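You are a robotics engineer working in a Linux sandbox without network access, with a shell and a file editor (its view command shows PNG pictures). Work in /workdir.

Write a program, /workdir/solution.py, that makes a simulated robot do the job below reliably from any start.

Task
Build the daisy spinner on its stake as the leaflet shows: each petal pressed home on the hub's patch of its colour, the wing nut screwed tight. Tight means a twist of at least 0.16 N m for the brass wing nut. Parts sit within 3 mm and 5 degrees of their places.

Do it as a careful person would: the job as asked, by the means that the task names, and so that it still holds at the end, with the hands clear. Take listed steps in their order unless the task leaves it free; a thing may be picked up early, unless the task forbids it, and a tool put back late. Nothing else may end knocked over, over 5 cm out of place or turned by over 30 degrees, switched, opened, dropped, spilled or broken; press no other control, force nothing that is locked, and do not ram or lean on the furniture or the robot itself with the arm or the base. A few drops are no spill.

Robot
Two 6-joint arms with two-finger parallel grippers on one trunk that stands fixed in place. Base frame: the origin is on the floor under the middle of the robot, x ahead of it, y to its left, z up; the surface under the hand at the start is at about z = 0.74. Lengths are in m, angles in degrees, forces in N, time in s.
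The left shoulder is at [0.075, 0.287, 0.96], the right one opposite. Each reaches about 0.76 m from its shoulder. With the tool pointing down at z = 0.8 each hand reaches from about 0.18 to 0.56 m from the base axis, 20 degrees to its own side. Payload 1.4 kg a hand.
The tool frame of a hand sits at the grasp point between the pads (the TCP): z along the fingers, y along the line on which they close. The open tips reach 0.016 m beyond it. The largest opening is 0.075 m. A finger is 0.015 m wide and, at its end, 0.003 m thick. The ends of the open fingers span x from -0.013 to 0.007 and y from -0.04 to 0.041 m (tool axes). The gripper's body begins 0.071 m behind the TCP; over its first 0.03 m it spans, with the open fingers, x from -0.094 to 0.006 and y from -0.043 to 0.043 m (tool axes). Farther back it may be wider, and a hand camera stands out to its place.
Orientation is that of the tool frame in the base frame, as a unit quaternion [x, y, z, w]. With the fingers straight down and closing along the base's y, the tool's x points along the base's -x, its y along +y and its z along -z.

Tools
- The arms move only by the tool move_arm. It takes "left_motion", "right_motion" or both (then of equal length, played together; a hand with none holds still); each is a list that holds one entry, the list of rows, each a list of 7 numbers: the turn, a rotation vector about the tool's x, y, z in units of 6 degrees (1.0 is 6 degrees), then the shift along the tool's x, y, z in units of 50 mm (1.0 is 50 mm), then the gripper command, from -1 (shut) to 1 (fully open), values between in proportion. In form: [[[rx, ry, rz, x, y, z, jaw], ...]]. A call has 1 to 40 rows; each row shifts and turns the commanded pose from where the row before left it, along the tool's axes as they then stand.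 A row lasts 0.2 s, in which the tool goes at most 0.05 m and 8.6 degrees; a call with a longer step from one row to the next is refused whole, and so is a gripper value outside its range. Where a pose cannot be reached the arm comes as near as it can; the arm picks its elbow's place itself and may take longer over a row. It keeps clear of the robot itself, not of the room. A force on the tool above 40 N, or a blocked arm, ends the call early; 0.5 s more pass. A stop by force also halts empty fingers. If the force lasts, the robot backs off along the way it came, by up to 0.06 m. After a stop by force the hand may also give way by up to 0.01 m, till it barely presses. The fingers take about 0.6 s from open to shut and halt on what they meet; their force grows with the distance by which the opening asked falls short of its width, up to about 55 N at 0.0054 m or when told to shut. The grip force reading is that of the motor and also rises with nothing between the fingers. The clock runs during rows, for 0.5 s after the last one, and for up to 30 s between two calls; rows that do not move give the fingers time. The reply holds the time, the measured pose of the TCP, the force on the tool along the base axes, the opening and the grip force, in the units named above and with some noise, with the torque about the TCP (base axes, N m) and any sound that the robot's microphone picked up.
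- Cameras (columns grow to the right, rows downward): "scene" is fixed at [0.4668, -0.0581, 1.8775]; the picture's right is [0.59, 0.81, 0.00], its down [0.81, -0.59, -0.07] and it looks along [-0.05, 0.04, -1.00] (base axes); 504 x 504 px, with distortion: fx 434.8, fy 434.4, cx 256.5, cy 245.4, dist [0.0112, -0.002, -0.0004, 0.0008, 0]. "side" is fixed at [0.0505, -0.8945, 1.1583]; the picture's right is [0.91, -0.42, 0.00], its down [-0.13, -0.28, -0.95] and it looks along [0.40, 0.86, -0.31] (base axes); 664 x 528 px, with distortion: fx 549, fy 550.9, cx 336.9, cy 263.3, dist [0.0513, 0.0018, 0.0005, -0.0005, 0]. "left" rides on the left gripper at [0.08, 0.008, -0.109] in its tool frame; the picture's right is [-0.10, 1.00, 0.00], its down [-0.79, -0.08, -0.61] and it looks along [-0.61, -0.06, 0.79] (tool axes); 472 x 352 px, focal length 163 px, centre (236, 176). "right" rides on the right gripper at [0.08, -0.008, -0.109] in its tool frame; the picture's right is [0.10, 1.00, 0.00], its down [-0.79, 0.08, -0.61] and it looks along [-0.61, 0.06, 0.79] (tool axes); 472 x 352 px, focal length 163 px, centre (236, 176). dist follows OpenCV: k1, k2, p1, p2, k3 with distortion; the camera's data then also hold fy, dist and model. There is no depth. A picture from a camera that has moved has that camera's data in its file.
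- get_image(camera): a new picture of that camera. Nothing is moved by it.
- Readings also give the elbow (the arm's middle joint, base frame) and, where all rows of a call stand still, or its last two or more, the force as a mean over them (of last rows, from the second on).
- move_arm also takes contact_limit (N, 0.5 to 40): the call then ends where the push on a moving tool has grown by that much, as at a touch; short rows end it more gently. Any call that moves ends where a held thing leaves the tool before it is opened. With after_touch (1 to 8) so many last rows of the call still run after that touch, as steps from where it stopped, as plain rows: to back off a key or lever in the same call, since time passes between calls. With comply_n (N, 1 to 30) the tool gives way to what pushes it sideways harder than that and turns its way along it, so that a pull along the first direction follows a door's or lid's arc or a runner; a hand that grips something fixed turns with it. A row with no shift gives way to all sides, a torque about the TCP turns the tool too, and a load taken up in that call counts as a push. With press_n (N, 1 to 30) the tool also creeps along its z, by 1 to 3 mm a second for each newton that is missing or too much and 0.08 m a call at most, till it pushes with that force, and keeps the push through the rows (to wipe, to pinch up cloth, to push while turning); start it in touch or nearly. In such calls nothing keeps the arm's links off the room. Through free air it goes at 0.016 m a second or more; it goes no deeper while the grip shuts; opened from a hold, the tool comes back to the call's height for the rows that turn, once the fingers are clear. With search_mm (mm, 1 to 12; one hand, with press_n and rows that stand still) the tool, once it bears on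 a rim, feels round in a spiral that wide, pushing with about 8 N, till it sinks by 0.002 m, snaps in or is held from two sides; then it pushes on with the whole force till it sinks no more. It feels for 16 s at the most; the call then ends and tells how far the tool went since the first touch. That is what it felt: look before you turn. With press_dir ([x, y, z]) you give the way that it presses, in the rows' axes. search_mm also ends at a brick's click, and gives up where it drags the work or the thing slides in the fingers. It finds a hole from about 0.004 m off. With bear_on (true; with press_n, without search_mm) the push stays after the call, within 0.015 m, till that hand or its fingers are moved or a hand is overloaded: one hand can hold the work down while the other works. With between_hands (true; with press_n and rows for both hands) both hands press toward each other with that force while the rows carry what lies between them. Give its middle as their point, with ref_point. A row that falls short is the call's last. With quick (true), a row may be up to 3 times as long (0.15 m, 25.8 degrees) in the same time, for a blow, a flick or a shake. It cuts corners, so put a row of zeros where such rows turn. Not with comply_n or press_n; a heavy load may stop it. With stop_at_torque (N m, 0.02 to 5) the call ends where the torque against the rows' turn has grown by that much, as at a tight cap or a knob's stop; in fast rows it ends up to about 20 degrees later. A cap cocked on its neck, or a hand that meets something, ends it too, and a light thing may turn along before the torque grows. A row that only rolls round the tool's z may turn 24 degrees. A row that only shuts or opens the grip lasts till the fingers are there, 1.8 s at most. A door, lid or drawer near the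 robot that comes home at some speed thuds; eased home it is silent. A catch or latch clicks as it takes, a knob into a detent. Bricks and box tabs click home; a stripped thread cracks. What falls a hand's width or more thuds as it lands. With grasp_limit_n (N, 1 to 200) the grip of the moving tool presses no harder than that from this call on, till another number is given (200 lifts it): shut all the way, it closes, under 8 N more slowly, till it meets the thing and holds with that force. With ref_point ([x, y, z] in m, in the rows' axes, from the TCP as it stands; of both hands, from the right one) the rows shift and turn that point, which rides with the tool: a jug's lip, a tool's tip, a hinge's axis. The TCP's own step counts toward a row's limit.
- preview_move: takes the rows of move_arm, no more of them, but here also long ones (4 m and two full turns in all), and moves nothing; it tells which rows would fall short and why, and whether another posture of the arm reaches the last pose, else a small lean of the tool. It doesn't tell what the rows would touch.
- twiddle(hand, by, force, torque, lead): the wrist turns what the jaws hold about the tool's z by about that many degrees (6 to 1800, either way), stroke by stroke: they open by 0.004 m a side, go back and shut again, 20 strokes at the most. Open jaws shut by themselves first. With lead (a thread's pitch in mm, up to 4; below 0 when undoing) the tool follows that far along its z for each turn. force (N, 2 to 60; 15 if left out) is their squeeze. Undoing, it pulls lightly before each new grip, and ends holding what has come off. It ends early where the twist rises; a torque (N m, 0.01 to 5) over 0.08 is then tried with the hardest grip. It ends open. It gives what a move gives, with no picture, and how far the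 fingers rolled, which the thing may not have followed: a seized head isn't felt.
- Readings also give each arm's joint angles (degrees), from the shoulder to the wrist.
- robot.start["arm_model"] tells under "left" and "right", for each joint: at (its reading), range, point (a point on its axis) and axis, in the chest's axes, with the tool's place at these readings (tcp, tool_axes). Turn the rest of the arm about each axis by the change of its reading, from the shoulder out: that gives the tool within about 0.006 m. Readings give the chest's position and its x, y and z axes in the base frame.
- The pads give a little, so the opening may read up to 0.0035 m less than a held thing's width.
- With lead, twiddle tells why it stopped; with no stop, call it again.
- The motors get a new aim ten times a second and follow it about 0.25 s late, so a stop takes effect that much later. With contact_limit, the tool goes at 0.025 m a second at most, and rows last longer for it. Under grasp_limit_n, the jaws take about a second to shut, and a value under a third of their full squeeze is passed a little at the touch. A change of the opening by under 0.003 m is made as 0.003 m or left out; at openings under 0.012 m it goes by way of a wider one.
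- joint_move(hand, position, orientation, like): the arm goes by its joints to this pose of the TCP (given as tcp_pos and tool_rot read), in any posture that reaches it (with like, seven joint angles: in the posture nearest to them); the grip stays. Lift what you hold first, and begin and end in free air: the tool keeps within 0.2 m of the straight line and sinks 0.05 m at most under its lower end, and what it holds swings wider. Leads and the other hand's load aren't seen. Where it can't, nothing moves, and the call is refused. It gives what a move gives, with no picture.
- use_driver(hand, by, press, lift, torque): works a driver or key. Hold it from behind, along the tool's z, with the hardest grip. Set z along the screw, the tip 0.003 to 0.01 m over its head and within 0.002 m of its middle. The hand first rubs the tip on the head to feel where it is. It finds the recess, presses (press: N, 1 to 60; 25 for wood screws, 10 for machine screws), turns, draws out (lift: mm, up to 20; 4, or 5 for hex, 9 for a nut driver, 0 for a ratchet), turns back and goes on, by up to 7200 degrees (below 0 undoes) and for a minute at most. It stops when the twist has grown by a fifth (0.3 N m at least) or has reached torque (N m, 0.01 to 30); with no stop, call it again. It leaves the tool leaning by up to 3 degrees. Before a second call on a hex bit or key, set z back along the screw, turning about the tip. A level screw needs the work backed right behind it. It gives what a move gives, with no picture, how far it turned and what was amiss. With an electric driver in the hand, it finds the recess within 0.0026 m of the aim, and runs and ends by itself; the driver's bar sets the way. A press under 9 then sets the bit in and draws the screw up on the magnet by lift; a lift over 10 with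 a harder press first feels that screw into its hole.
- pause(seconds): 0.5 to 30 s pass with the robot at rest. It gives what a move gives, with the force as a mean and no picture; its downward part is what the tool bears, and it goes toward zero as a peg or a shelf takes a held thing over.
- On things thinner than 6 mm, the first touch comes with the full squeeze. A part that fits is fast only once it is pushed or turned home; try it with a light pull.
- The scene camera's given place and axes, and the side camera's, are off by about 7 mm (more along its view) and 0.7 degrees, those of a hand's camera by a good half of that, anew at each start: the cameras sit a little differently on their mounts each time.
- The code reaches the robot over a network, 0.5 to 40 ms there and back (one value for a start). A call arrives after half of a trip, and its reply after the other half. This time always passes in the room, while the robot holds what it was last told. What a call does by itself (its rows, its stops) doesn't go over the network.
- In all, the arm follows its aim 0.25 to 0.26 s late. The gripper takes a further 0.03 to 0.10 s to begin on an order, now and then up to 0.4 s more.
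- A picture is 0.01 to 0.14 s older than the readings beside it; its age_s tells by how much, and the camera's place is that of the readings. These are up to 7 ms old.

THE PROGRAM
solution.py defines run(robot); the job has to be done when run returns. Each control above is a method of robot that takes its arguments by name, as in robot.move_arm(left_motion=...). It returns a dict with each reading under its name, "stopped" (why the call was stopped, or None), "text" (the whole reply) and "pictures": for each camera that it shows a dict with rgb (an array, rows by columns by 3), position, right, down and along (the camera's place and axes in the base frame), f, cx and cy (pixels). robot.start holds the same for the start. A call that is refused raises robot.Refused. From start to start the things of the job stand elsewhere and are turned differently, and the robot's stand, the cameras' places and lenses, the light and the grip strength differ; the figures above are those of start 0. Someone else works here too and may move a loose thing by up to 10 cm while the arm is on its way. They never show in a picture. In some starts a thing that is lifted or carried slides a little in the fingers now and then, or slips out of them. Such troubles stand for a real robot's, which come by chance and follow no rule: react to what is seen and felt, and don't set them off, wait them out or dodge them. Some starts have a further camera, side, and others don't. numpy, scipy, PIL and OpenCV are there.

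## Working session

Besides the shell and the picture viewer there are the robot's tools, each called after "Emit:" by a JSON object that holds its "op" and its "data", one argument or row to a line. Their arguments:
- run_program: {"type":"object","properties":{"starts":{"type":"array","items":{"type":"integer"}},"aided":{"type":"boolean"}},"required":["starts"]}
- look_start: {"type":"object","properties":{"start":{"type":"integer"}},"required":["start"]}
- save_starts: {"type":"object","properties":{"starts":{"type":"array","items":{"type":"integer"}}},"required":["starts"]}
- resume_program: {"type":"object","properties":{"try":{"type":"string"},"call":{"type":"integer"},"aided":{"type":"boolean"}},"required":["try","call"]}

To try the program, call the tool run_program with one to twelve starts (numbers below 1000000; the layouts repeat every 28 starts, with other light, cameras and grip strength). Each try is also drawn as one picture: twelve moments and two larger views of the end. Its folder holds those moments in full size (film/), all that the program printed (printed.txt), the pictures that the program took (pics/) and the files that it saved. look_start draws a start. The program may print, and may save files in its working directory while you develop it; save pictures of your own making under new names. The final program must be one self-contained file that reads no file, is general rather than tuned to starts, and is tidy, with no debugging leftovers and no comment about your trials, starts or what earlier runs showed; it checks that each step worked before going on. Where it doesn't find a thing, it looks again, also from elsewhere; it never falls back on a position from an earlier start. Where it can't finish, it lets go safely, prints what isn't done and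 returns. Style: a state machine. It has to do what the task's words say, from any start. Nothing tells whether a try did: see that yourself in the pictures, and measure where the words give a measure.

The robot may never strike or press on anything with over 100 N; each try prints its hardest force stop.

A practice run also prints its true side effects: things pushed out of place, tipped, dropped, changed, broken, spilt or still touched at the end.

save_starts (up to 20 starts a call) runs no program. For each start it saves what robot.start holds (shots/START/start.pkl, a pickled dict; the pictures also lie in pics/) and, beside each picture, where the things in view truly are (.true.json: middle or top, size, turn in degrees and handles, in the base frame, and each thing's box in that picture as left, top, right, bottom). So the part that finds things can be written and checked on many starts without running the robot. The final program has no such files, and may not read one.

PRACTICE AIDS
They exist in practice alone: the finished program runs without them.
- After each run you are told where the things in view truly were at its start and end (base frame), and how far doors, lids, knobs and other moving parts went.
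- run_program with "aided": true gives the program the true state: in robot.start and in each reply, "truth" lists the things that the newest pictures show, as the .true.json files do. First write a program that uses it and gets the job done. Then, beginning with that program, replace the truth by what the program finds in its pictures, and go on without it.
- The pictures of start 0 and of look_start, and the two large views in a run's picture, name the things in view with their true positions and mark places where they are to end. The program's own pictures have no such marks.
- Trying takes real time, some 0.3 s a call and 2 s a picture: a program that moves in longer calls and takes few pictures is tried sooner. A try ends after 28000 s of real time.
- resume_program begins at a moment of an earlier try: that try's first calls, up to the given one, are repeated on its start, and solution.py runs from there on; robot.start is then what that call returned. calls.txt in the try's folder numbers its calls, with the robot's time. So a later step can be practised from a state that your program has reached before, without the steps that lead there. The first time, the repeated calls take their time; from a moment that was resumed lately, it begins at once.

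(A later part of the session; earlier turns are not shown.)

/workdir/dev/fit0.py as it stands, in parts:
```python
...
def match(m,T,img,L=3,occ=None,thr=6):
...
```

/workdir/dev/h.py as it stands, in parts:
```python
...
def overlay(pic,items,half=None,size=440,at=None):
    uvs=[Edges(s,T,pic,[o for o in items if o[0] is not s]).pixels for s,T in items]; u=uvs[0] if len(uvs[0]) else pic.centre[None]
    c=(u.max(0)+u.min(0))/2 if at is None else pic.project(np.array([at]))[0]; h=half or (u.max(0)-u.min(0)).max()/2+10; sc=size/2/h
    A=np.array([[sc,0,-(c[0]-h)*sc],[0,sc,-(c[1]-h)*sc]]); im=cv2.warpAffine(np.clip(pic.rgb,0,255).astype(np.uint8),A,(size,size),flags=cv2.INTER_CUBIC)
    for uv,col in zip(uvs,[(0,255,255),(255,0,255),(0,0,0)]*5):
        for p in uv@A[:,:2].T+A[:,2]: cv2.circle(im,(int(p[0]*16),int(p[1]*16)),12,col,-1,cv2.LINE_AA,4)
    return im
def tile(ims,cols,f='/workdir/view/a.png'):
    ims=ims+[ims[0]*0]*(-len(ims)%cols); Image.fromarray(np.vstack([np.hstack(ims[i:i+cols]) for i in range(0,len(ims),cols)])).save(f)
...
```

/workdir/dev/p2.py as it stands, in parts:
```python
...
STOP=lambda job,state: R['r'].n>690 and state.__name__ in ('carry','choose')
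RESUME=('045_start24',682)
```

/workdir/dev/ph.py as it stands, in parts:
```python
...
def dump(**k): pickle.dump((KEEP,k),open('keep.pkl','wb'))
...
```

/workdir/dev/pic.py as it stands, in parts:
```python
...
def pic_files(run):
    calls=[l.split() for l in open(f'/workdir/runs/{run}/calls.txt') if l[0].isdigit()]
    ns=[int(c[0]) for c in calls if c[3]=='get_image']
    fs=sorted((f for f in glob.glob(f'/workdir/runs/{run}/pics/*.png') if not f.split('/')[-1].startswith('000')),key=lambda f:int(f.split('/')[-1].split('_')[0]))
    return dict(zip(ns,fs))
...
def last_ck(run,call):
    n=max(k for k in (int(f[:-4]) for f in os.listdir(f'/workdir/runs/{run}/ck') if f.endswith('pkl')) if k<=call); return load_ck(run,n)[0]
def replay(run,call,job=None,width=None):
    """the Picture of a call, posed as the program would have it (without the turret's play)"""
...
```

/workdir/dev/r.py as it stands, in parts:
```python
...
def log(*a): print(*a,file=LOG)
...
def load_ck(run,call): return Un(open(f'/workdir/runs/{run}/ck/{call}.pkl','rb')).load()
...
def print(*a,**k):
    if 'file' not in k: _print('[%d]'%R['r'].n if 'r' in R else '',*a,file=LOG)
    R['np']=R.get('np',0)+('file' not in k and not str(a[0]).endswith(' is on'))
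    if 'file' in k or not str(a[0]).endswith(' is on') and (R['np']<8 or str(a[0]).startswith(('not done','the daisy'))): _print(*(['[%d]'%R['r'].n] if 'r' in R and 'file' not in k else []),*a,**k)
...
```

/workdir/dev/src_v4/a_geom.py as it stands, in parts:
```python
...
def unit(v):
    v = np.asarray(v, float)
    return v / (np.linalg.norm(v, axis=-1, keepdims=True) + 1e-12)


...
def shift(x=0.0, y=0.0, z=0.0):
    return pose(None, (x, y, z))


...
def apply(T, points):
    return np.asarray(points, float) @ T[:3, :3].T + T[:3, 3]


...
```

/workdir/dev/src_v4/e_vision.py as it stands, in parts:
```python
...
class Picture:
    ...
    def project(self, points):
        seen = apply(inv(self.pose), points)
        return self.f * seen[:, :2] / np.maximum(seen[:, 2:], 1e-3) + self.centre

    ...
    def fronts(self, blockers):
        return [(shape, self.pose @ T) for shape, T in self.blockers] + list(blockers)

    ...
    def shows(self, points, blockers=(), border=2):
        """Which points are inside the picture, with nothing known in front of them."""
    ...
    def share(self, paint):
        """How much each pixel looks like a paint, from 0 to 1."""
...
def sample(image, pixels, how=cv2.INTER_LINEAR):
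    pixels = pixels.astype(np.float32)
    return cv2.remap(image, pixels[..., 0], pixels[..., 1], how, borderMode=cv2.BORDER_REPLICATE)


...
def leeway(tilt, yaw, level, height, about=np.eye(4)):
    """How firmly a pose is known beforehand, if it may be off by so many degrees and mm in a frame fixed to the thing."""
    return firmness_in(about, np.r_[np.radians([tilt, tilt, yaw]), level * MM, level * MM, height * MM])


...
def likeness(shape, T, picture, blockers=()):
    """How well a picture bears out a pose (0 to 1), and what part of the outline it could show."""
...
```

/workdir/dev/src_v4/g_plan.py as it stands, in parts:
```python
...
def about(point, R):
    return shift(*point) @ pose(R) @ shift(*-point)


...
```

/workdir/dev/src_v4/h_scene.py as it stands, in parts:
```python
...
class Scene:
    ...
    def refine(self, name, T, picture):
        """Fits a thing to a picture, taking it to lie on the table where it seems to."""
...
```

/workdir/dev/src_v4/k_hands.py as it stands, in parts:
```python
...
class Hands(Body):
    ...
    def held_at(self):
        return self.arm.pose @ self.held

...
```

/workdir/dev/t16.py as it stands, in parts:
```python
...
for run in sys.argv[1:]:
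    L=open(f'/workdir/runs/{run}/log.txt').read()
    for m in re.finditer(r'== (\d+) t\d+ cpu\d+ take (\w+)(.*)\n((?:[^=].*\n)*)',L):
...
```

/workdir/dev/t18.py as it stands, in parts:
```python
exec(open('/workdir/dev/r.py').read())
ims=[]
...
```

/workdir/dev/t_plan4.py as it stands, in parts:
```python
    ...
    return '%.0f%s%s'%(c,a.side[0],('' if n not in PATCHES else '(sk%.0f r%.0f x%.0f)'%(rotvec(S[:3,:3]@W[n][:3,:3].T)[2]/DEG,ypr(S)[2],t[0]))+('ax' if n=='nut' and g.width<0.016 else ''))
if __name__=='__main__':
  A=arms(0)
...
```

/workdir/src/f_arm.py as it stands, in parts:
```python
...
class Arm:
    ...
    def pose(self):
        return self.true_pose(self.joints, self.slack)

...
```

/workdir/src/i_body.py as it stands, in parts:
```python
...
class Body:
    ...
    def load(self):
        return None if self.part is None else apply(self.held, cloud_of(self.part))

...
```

```bash
cd /workdir; cat > dev/t_rib.py <<'P'
exec(open('/workdir/dev/r.py').read())
import re
def from_ypr(v): return pose(Rotation.from_euler('ZYX',v[:3],degrees=True).as_matrix(),np.array(v[3:])/1000)
def samples(run):
    """(call, kind, name, T)"""
    out=[]; state=None
    for l in open(f'/workdir/runs/{run}/log.txt'):
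        m=re.match(r'\s+\[(\d+)\] sight (\w+) \[.*\] -> \[(.*)\]',l)
        if m and m.group(2) in PATCHES: out.append((int(m.group(1)),'sight',m.group(2),from_ypr([float(x) for x in m.group(3).split()])))
        m=re.match(r'== (\d+) \S+ \S+ carry (\w+)',l)
        if m and m.group(2) in PATCHES and state=='take':
            job=load_ck(run,int(m.group(1)))[0]; out.append((int(m.group(1)),'held',m.group(2),job.hands.held_at()))
        if l.startswith('=='): state=l.split()[4]
    return out
def patch(p,T,sc=4):
    xs,ys=np.meshgrid(np.arange(20,85,1/sc),np.arange(-16,16,1/sc),indexing='ij')
    P=np.stack([xs,ys,0*xs],-1).reshape(-1,3)@rot(X*27.7*DEG).T+7.2*Z
    return np.clip(sample(p.rgb,p.project(apply(T,P*MM)).reshape(*xs.shape,2),cv2.INTER_CUBIC),0,255).astype(np.uint8)
if __name__=='__main__':
    ims=[]
    for run,lo,hi in (('044_start24',300,940),('045_start24',640,1300)):
        for n,kind,name,T in samples(run):
            if lo<n<hi and (kind=='held' or n%3==0):
                im=patch(replay(run,n),T,3).copy(); cv2.putText(im,f'{n}{kind[0]}',(2,12),0,0.45,(255,255,255),1); ims.append(im)
    print(len(ims)); tile(ims[:64],16)
P
python3 dev/t_rib.py
```

```text
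72
```

View /workdir/view/a.png

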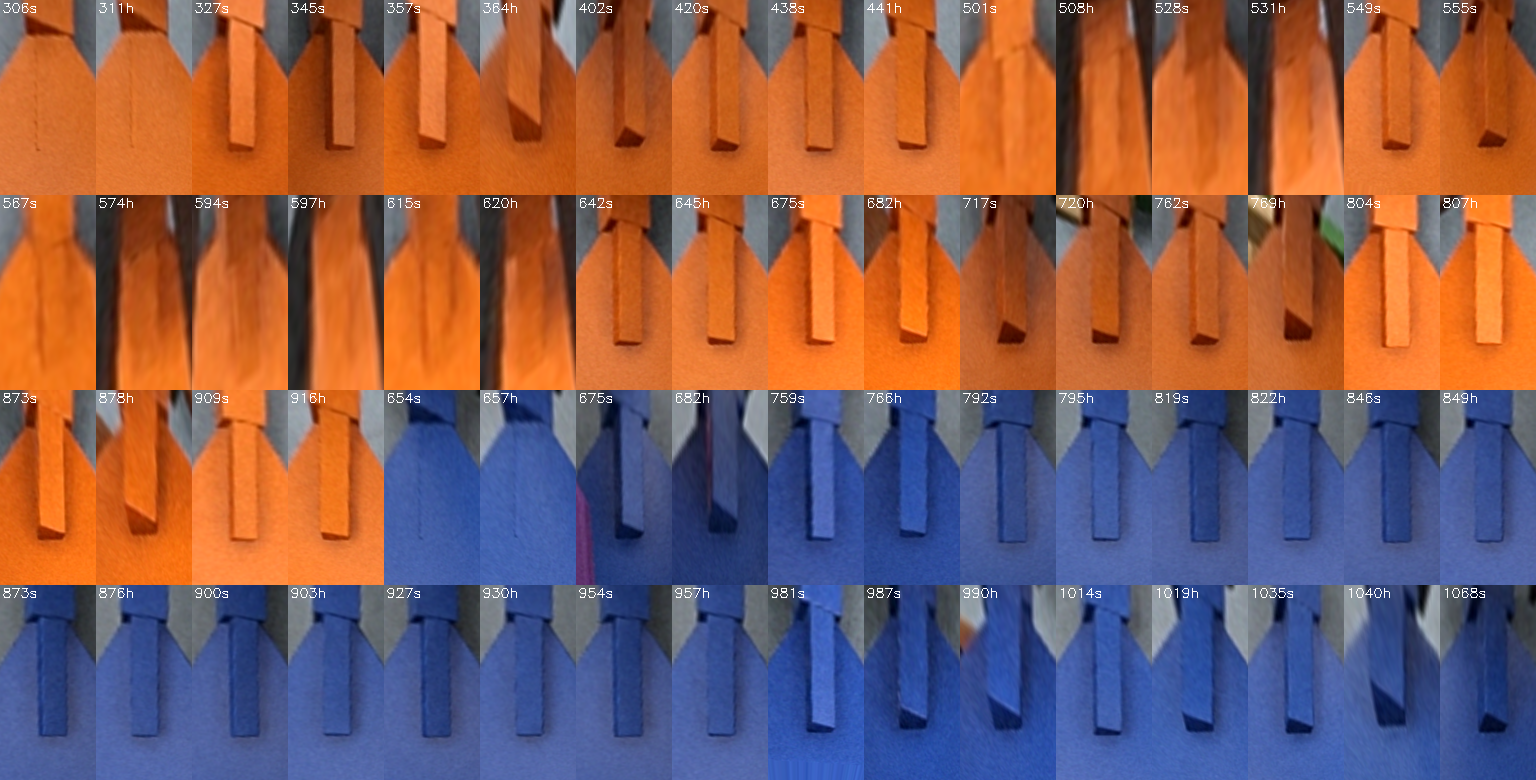

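```bash
cd /workdir; cat > dev/t_rib2.py <<'P'
exec(open('/workdir/dev/t_rib.py').read().split("\nif __name__")[0])
def studies(run):
    out=[]; F=pic_files(run); st=None
    for l in open(f'/workdir/runs/{run}/log.txt'):
        if l.startswith('=='):
            w=l.split(); st=(int(w[1]),w[4],w[5])
        m=re.match(r'\s+\[(\d+)\] update (\w+) -> (\S+) \[(.*)\]',l)
        if m and st[1]=='study' and m.group(2)==st[2] and st[2] in PATCHES:
            out+=[(n,'study',st[2],from_ypr([float(x) for x in m.group(4).split()])) for n in F if st[0]<n<=int(m.group(1))]
    return out
def flipped(run,n,name):
    return (run=='044_start24' and name=='orange' and 316<n<930) or (run=='045_start24' and name=='blue' and n>660)
runs=sys.argv[2:]; D=[]
for run in runs:
    for n,kind,name,T in studies(run)+samples(run):
        if run=='044_start24' and n>925: continue
        job=last_ck(run,n); p=replay(run,n,job)
        fr=job.scene.fronts(name,T)
        if kind=='study': T=job.scene.refine(name,T,p)
        xs,ys=np.meshgrid(np.arange(34,90,1.),np.arange(-16,16.1,1.),indexing='ij')
        P=apply(T,(np.stack([xs,ys,0*xs],-1).reshape(-1,3)@rot(X*27.7*DEG).T+7.2*Z)*MM)
        px=p.project(P).reshape(*xs.shape,2)
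        D.append(dict(run=run,n=n,kind=kind,name=name,flip=flipped(run,n,name),rgb=sample(p.rgb,px),share=sample(p.share(name),px),
            shown=p.shows(P+0.003*T[:3,2],fr).reshape(xs.shape),px=px,eye=apply(inv(T),p.pose[:3,3])))
pickle.dump(D,open(sys.argv[1],'wb')); print(len(D))
P
(python3 dev/t_rib2.py /tmp/r1.pkl 044_start24 045_start24 045_start1 045_start2 045_start3 045_start6 042_start0 042_start5 042_start7 &
python3 dev/t_rib2.py /tmp/r2.pkl 045_start10 045_start12 045_start13 045_start15 045_start20 042_start8 042_start9 042_start11 042_start18 042_start14; wait) 2>&1 | tail
```

```text
693
751
```

```bash
cd /workdir; cat > dev/t_rib3.py <<'P'
exec(open('/workdir/dev/h.py').read())
D=pickle.load(open('/tmp/r1.pkl','rb'))+pickle.load(open('/tmp/r2.pkl','rb'))
xs,ys=np.meshgrid(np.arange(34,90,1.),np.arange(-16,16.1,1.),indexing='ij')
zone=(xs>=46)&(xs<=80)&(abs(ys)<=11)
def stat(d):
    L=np.log(d['rgb'].max(2)+20)
    L=np.log(d['rgb'].sum(2)+30)
    fine=cv2.GaussianBlur(L,(0,0),1.2)
    A=np.column_stack([np.ones(zone.sum()),xs[zone]-63,ys[zone],(xs[zone]-63)**2]); v=fine[zone]
    res=v-A@np.linalg.lstsq(A,v,rcond=None)[0]
    px=d['px']; ex=np.linalg.norm(px[40,16]-px[30,16])/10; ey=np.linalg.norm(px[35,21]-px[35,11])/10
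    return res.std(),np.ptp(res),ex,ey,d['shown'][zone].mean(),d['share'][zone].mean()
S=np.array([stat(d) for d in D]); F=np.array([d['flip'] for d in D]); K=np.array([d['kind'] for d in D])
if __name__=='__main__':
  for k in ('study','sight','held'):
    for lo,hi in ((0,.4),(.4,.6),(.6,.9),(.9,9)):
        for f in (0,1):
            m=(K==k)&(F==f)&(S[:,4]>0.99)&(S[:,5]>0.7)&(S[:,2]>=lo)&(S[:,2]<hi)
            if m.sum(): print(k,lo,hi,'flip' if f else 'up  ',m.sum(),'std',(np.quantile(S[m,0],[0,.05,.5,.95,1])*100).round(1),'ptp',(np.quantile(S[m,1],[0,.05,.5,.95,1])*100).round(0))
P
python3 dev/t_rib3.py
```

```text
study 0 0.4 up   11 std [0.8 0.9 1.2 3.6 3.6] ptp [ 5.  5.  8. 30. 35.]
study 0.4 0.6 up   21 std [0.5 0.7 1.3 2.5 7.2] ptp [ 4.  5.  8. 34. 35.]
study 0.4 0.6 flip 7 std [ 4.9  5.2  6.6  9.5 10.5] ptp [25. 27. 33. 45. 49.]
study 0.6 0.9 up   146 std [0.5 0.7 1.2 2.6 7.2] ptp [ 3.  4.  7. 18. 31.]
study 0.6 0.9 flip 18 std [ 5.3  5.4  6.2  8.5 13.3] ptp [26. 27. 31. 41. 76.]
study 0.9 9 up   238 std [0.4 0.6 1.3 2.7 5.1] ptp [ 2.  4.  8. 17. 33.]
study 0.9 9 flip 47 std [ 4.6  5.1  7.9 17.1 18.3] ptp [22. 25. 36. 76. 96.]
sight 0 0.4 up   24 std [0.5 0.8 1.8 5.8 6.2] ptp [ 4.  5. 11. 39. 39.]
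sight 0 0.4 flip 8 std [4.2 4.4 5.6 6.8 7.1] ptp [18. 19. 22. 31. 34.]
sight 0.4 0.6 up   86 std [0.6 0.7 1.5 3.3 4.5] ptp [ 4.  4. 10. 20. 23.]
sight 0.4 0.6 flip 7 std [3.3 3.3 4.1 5.5 5.5] ptp [17. 17. 20. 26. 26.]
sight 0.6 0.9 up   17 std [0.7 1.  2.1 5.3 6.6] ptp [ 4.  6. 14. 23. 30.]
sight 0.9 9 up   447 std [0.4 0.6 1.2 2.8 6.9] ptp [ 3.  4.  8. 16. 39.]
sight 0.9 9 flip 93 std [ 5.4  6.7 10.6 16.2 18.2] ptp [ 30.  37.  62. 106. 112.]
held 0 0.4 up   1 std [5.8 5.8 5.8 5.8 5.8] ptp [21. 21. 21. 21. 21.]
held 0.6 0.9 up   3 std [1.5 1.5 1.6 3.  3.1] ptp [11. 11. 13. 18. 19.]
held 0.9 9 up   143 std [0.4 0.6 1.3 3.2 5.5] ptp [ 2.  4.  8. 19. 28.]
held 0.9 9 flip 25 std [ 6.   6.6 10.2 19.1 19.6] ptp [ 31.  33.  58. 100. 105.]
```

```bash
cd /workdir; cat > /tmp/v.py <<'P'
exec(open('/workdir/dev/t_rib3.py').read().split("if __name__")[0])
ok=(S[:,4]>0.99)&(S[:,5]>0.7)&(S[:,2]>0.45)
a=[k for k in np.argsort(-S[:,0]) if ok[k] and not F[k]][:28]; b=[k for k in np.argsort(S[:,0]) if ok[k] and F[k]][:28]
ims=[]
for k in a+b:
    d=D[k]; im=cv2.resize(np.clip(d['rgb'],0,255).astype(np.uint8),None,fx=3.2,fy=3.2,interpolation=cv2.INTER_CUBIC)
    cv2.putText(im,'%.1f %s'%(S[k,0]*100,d['kind'][:2]),(2,12),0,0.42,(255,255,255),1); cv2.putText(im,'%s %d'%(d['run'][2]+'/'+d['run'][9:],d['n']),(2,172),0,0.42,(255,255,255),1); ims.append(im)
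tile(ims,14)
P
python3 /tmp/v.py
```

```text
(no output)
```

View /workdir/view/a.png

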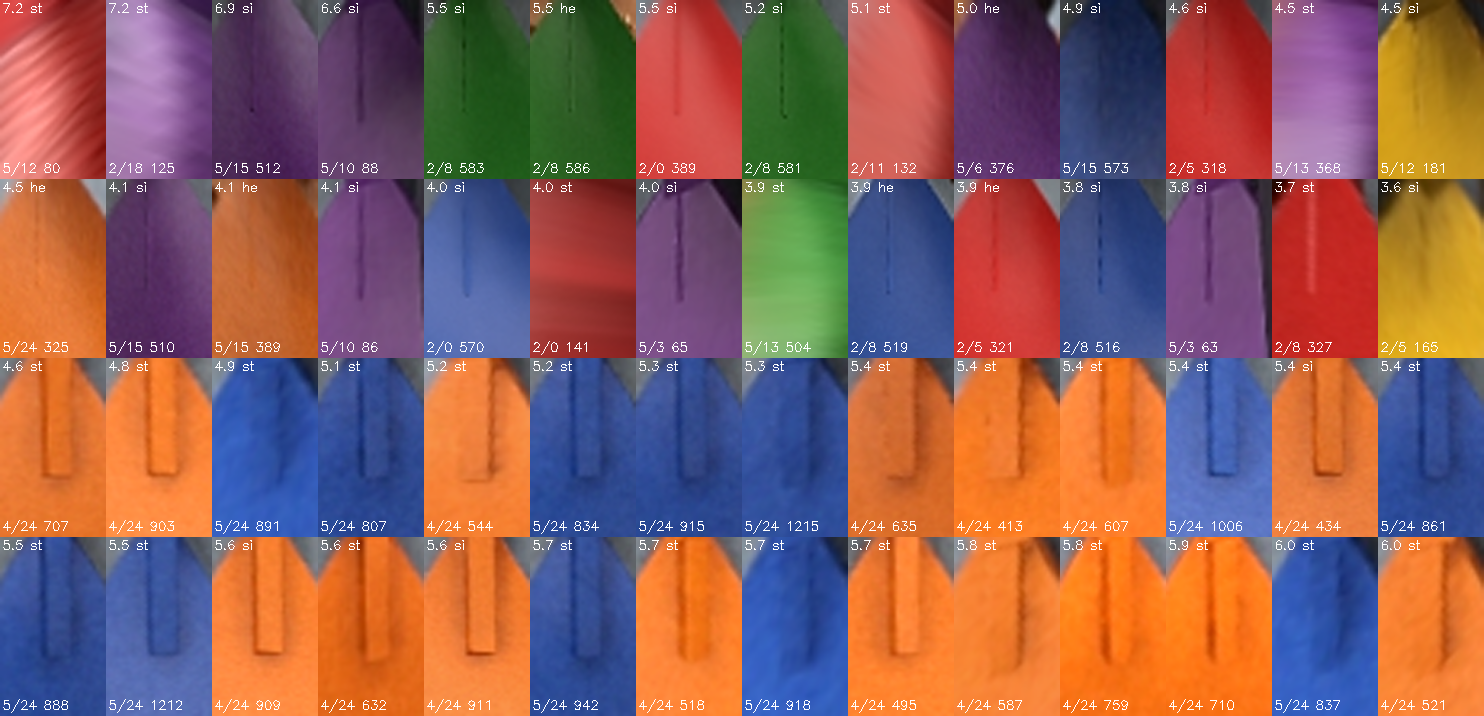

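```bash
cd /workdir; cat > dev/t_rib4.py <<'P'
exec(open('/workdir/dev/h.py').read())
D=pickle.load(open('/tmp/r1.pkl','rb'))+pickle.load(open('/tmp/r2.pkl','rb'))
xs,ys=np.meshgrid(np.arange(34,90,1.),np.arange(-16,16.1,1.),indexing='ij')
F=np.array([d['flip'] for d in D]); K=np.array([d['kind'] for d in D])
N=rot(X*27.7*DEG)[:,2]
v=np.array([d['eye']-(0.06,0,0.007) for d in D]); face=unit(v)@N; det=163*np.sqrt(np.maximum(face,0))/np.linalg.norm(v,axis=1)/1000
def stat(d,zone,sx,sy,big):
    L=np.log(d['rgb'].sum(2)+30)
    if big: r=(ndimage.gaussian_filter(L,(sx,sy),mode='nearest')-ndimage.gaussian_filter(L,(big,big),mode='nearest'))[zone]; return r.std()
    vv=ndimage.gaussian_filter(L,(sx,sy),mode='nearest')[zone]; x,y=(xs[zone]-63)/10,ys[zone]/10
    A=np.column_stack([x**i*y**j for i in range(3) for j in range(3-i)])
    return (vv-A@np.linalg.lstsq(A,vv,rcond=None)[0]).std()
def statx(d,zone,sx,sy,big):
    L=np.log(d['rgb'].sum(2)+30); g=ndimage.gaussian_filter(L,(sx,sy),order=(1,0),mode='nearest')[zone]
    return np.ptp(g)
def statxx(d,zone,sx,sy,big):
    L=np.log(d['rgb'].sum(2)+30); g=ndimage.gaussian_filter(L,(sx,sy),order=(2,0),mode='nearest')[zone]
    return g.max()*sx*sx
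for fn,zn,sx,sy,big in [(stat,(46,80,11),1.2,1.2,0),(stat,(46,80,11),2,2,0),(stat,(54,82,11),2,2,0),(stat,(58,80,10),1.5,2.5,0),(stat,(46,80,10),2,1.5,4),(statx,(55,80,8),1.5,3,0),(statxx,(58,78,7),2,2.5,0),(statxx,(58,78,7),3,3,0),(statxx,(58,78,7),4,3,0)]:
    zone=(xs>=zn[0])&(xs<=zn[1])&(abs(ys)<=zn[2])
    s=np.array([fn(d,zone,sx,sy,big) for d in D])*100; ok=np.array([d['shown'][zone].all() and d['share'][zone].mean()>0.7 for d in D])
    for lo in (0.6,):
        m=ok&(det>lo)&(face>0.4)
        print(fn.__name__,zn,sx,sy,big,'n',(m&~F).sum(),(m&F).sum(),'up',np.quantile(s[m&~F],[.5,.95,.99,1]).round(1),'flip',np.quantile(s[m&F],[0,.02,.1,.5]).round(1))
print([(k,(K==k).sum(),((K==k)&m).sum()) for k in ('study','sight','held')])
P
python3 dev/t_rib4.py
```

```text
stat (46, 80, 11) 1.2 1.2 0 n 1012 180 up [1.1 2.2 2.9 3.7] flip [3.2 4.  4.7 7.3]
stat (46, 80, 11) 2 2 0 n 1012 180 up [0.8 1.6 2.1 3.2] flip [2.2 2.8 3.4 5.6]
stat (54, 82, 11) 2 2 0 n 1013 179 up [0.7 1.4 1.8 2.5] flip [2.2 2.7 3.2 5.7]
stat (58, 80, 10) 1.5 2.5 0 n 1021 180 up [0.5 1.2 1.5 6.8] flip [1.8 2.3 2.7 5. ]
stat (46, 80, 10) 2 1.5 4 n 1019 180 up [0.7 1.5 2.3 7. ] flip [2.3 2.8 3.3 4.8]
statx (55, 80, 8) 1.5 3 0 n 1031 181 up [1.  1.9 2.3 6.6] flip [ 2.5  3.1  3.9 10.6]
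statxx (58, 78, 7) 2 2.5 0 n 1042 182 up [0.6 1.4 1.8 2.7] flip [ 1.3  1.8  3.4 11.2]
statxx (58, 78, 7) 3 3 0 n 1042 182 up [0.3 1.  1.5 3.2] flip [1.5 1.9 3.2 8.3]
statxx (58, 78, 7) 4 3 0 n 1042 182 up [0.2 1.  1.6 3.5] flip [1.7 2.3 3.2 7.5]
[('study', np.int64(495), np.int64(418)), ('sight', np.int64(725), np.int64(634)), ('held', np.int64(224), np.int64(172))]
```

```bash
cd /workdir; cat > /tmp/v.py <<'P'
exec(open('/workdir/dev/t_rib.py').read().split("\nif __name__")[0])
OVER=about(BAR,rot(X*math.pi))
ims=[]
for run,lo,hi in (('044_start24',320,925),('045_start24',660,1100)):
    S=[s for s in samples(run) if lo<s[0]<hi]
    for a,b in zip(S,S[1:]):
        if a[1]==b[1]=='sight' and b[0]-a[0]==2 and len(ims)<24 and (len(ims)%2==0 or 1):
            ps=[replay(run,a[0]),replay(run,b[0])]; sh=SHAPES[a[2]]
            U=b[3]; T=fit(sh,shift(z=0.002)@U@OVER,ps,leeway(8,5,8,8,shift(*sh.middle)),(4,4,*FINE,1.5))[0]
            H=apply(T,sh.hull)[:,2]*1000-740
            print(run,b[0],ypr(U)[1:3].round(1),'->',ypr(T)[1:3].round(1),'bar low %.1f/%.1f blade low %.1f'%(H[[0,3,4,7]].min(),H[[1,2,5,6]].min(),H[8:].min()),'like %.2f %.2f'%(likeness(sh,U,ps[1])[0],likeness(sh,T,ps[1])[0]))
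            ims.append(overlay(ps[1],[(sh,T)],size=380))
tile(ims[::3],4)
P
python3 /tmp/v.py; grep -n "orange petal" runs/044_start24/*.txt | head -3 | cut -c1-300
```

```text
044_start24 329 [ -3.2 -10.2] -> [ -3.1 171.8] bar low 2.6/5.0 blade low 3.5 like 0.73 0.70
044_start24 331 [-2.7 -9.6] -> [ -2.7 171.8] bar low 3.2/5.4 blade low 3.7 like 0.65 0.64
044_start24 343 [ -2.1 -10.6] -> [ -3.2 171.5] bar low 1.5/4.0 blade low 2.8 like 0.70 0.72
044_start24 345 [ -2.5 -10.6] -> [ -3.1 171.3] bar low 1.9/4.3 blade low 3.1 like 0.67 0.70
044_start24 359 [-2.  -9.9] -> [ -2.6 169.9] bar low -1.4/0.6 blade low -0.2 like 0.70 0.68
044_start24 361 [ -2.8 -10.4] -> [ -3.2 170.8] bar low -1.0/1.5 blade low 0.6 like 0.44 0.47
044_start24 400 [  3.7 -12.6] -> [  3.6 169.1] bar low 13.5/10.6 blade low 5.4 like 0.53 0.54
044_start24 402 [  4.2 -21.5] -> [  3.2 159. ] bar low 10.2/7.7 blade low 7.5 like 0.58 0.65
044_start24 404 [  3.1 -21.7] -> [  2.9 158.9] bar low 9.7/7.4 blade low 7.6 like 0.47 0.53
044_start24 420 [  3.6 -20.9] -> [  3.8 160.3] bar low 10.7/7.7 blade low 6.3 like 0.63 0.66
044_start24 422 [  4.2 -22. ] -> [  3.5 158.8] bar low 10.0/7.2 blade low 6.8 like 0.64 0.66
044_start24 436 [  3.7 -19.4] -> [  1.3 159.9] bar low -0.8/-1.8 blade low -0.6 like 0.80 0.81
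044_start24 438 [  4.  -20.1] -> [  1.7 159.4] bar low -0.5/-1.8 blade low -0.6 like 0.76 0.77
044_start24 503 [  5.1 -20.9] -> [  3.7 157. ] bar low -0.5/-3.4 blade low -3.3 like 0.74 0.75
044_start24 505 [  5.4 -22.1] -> [  3.9 156.6] bar low 0.6/-2.5 blade low -2.6 like 0.61 0.61
044_start24 526 [  5.3 -20.5] -> [  3.6 157.8] bar low -3.0/-5.8 blade low -5.9 like 0.84 0.81
044_start24 528 [  5.5 -21.4] -> [  4.  158.1] bar low -1.1/-4.2 blade low -4.9 like 0.71 0.67
044_start24 551 [  3.5 -15.6] -> [  2.6 164.8] bar low 12.6/10.5 blade low 8.2 like 0.56 0.57
044_start24 553 [  5.1 -24. ] -> [  4.2 157.2] bar low 10.7/7.3 blade low 6.7 like 0.70 0.69
044_start24 555 [  5. -23.] -> [  4.6 158.5] bar low 11.6/7.9 blade low 6.4 like 0.65 0.66
044_start24 569 [  4.8 -19.7] -> [  3.5 159.2] bar low 1.5/-1.3 blade low -1.9 like 0.78 0.79
044_start24 571 [  4.7 -20.3] -> [  3.3 159.1] bar low 1.1/-1.5 blade low -1.8 like 0.74 0.71
044_start24 592 [  5.9 -19.6] -> [  4.3 158.9] bar low -0.6/-4.0 blade low -5.2 like 0.80 0.78
044_start24 594 [  5.6 -20.3] -> [  3.9 158.4] bar low -1.4/-4.5 blade low -5.1 like 0.76 0.69
```

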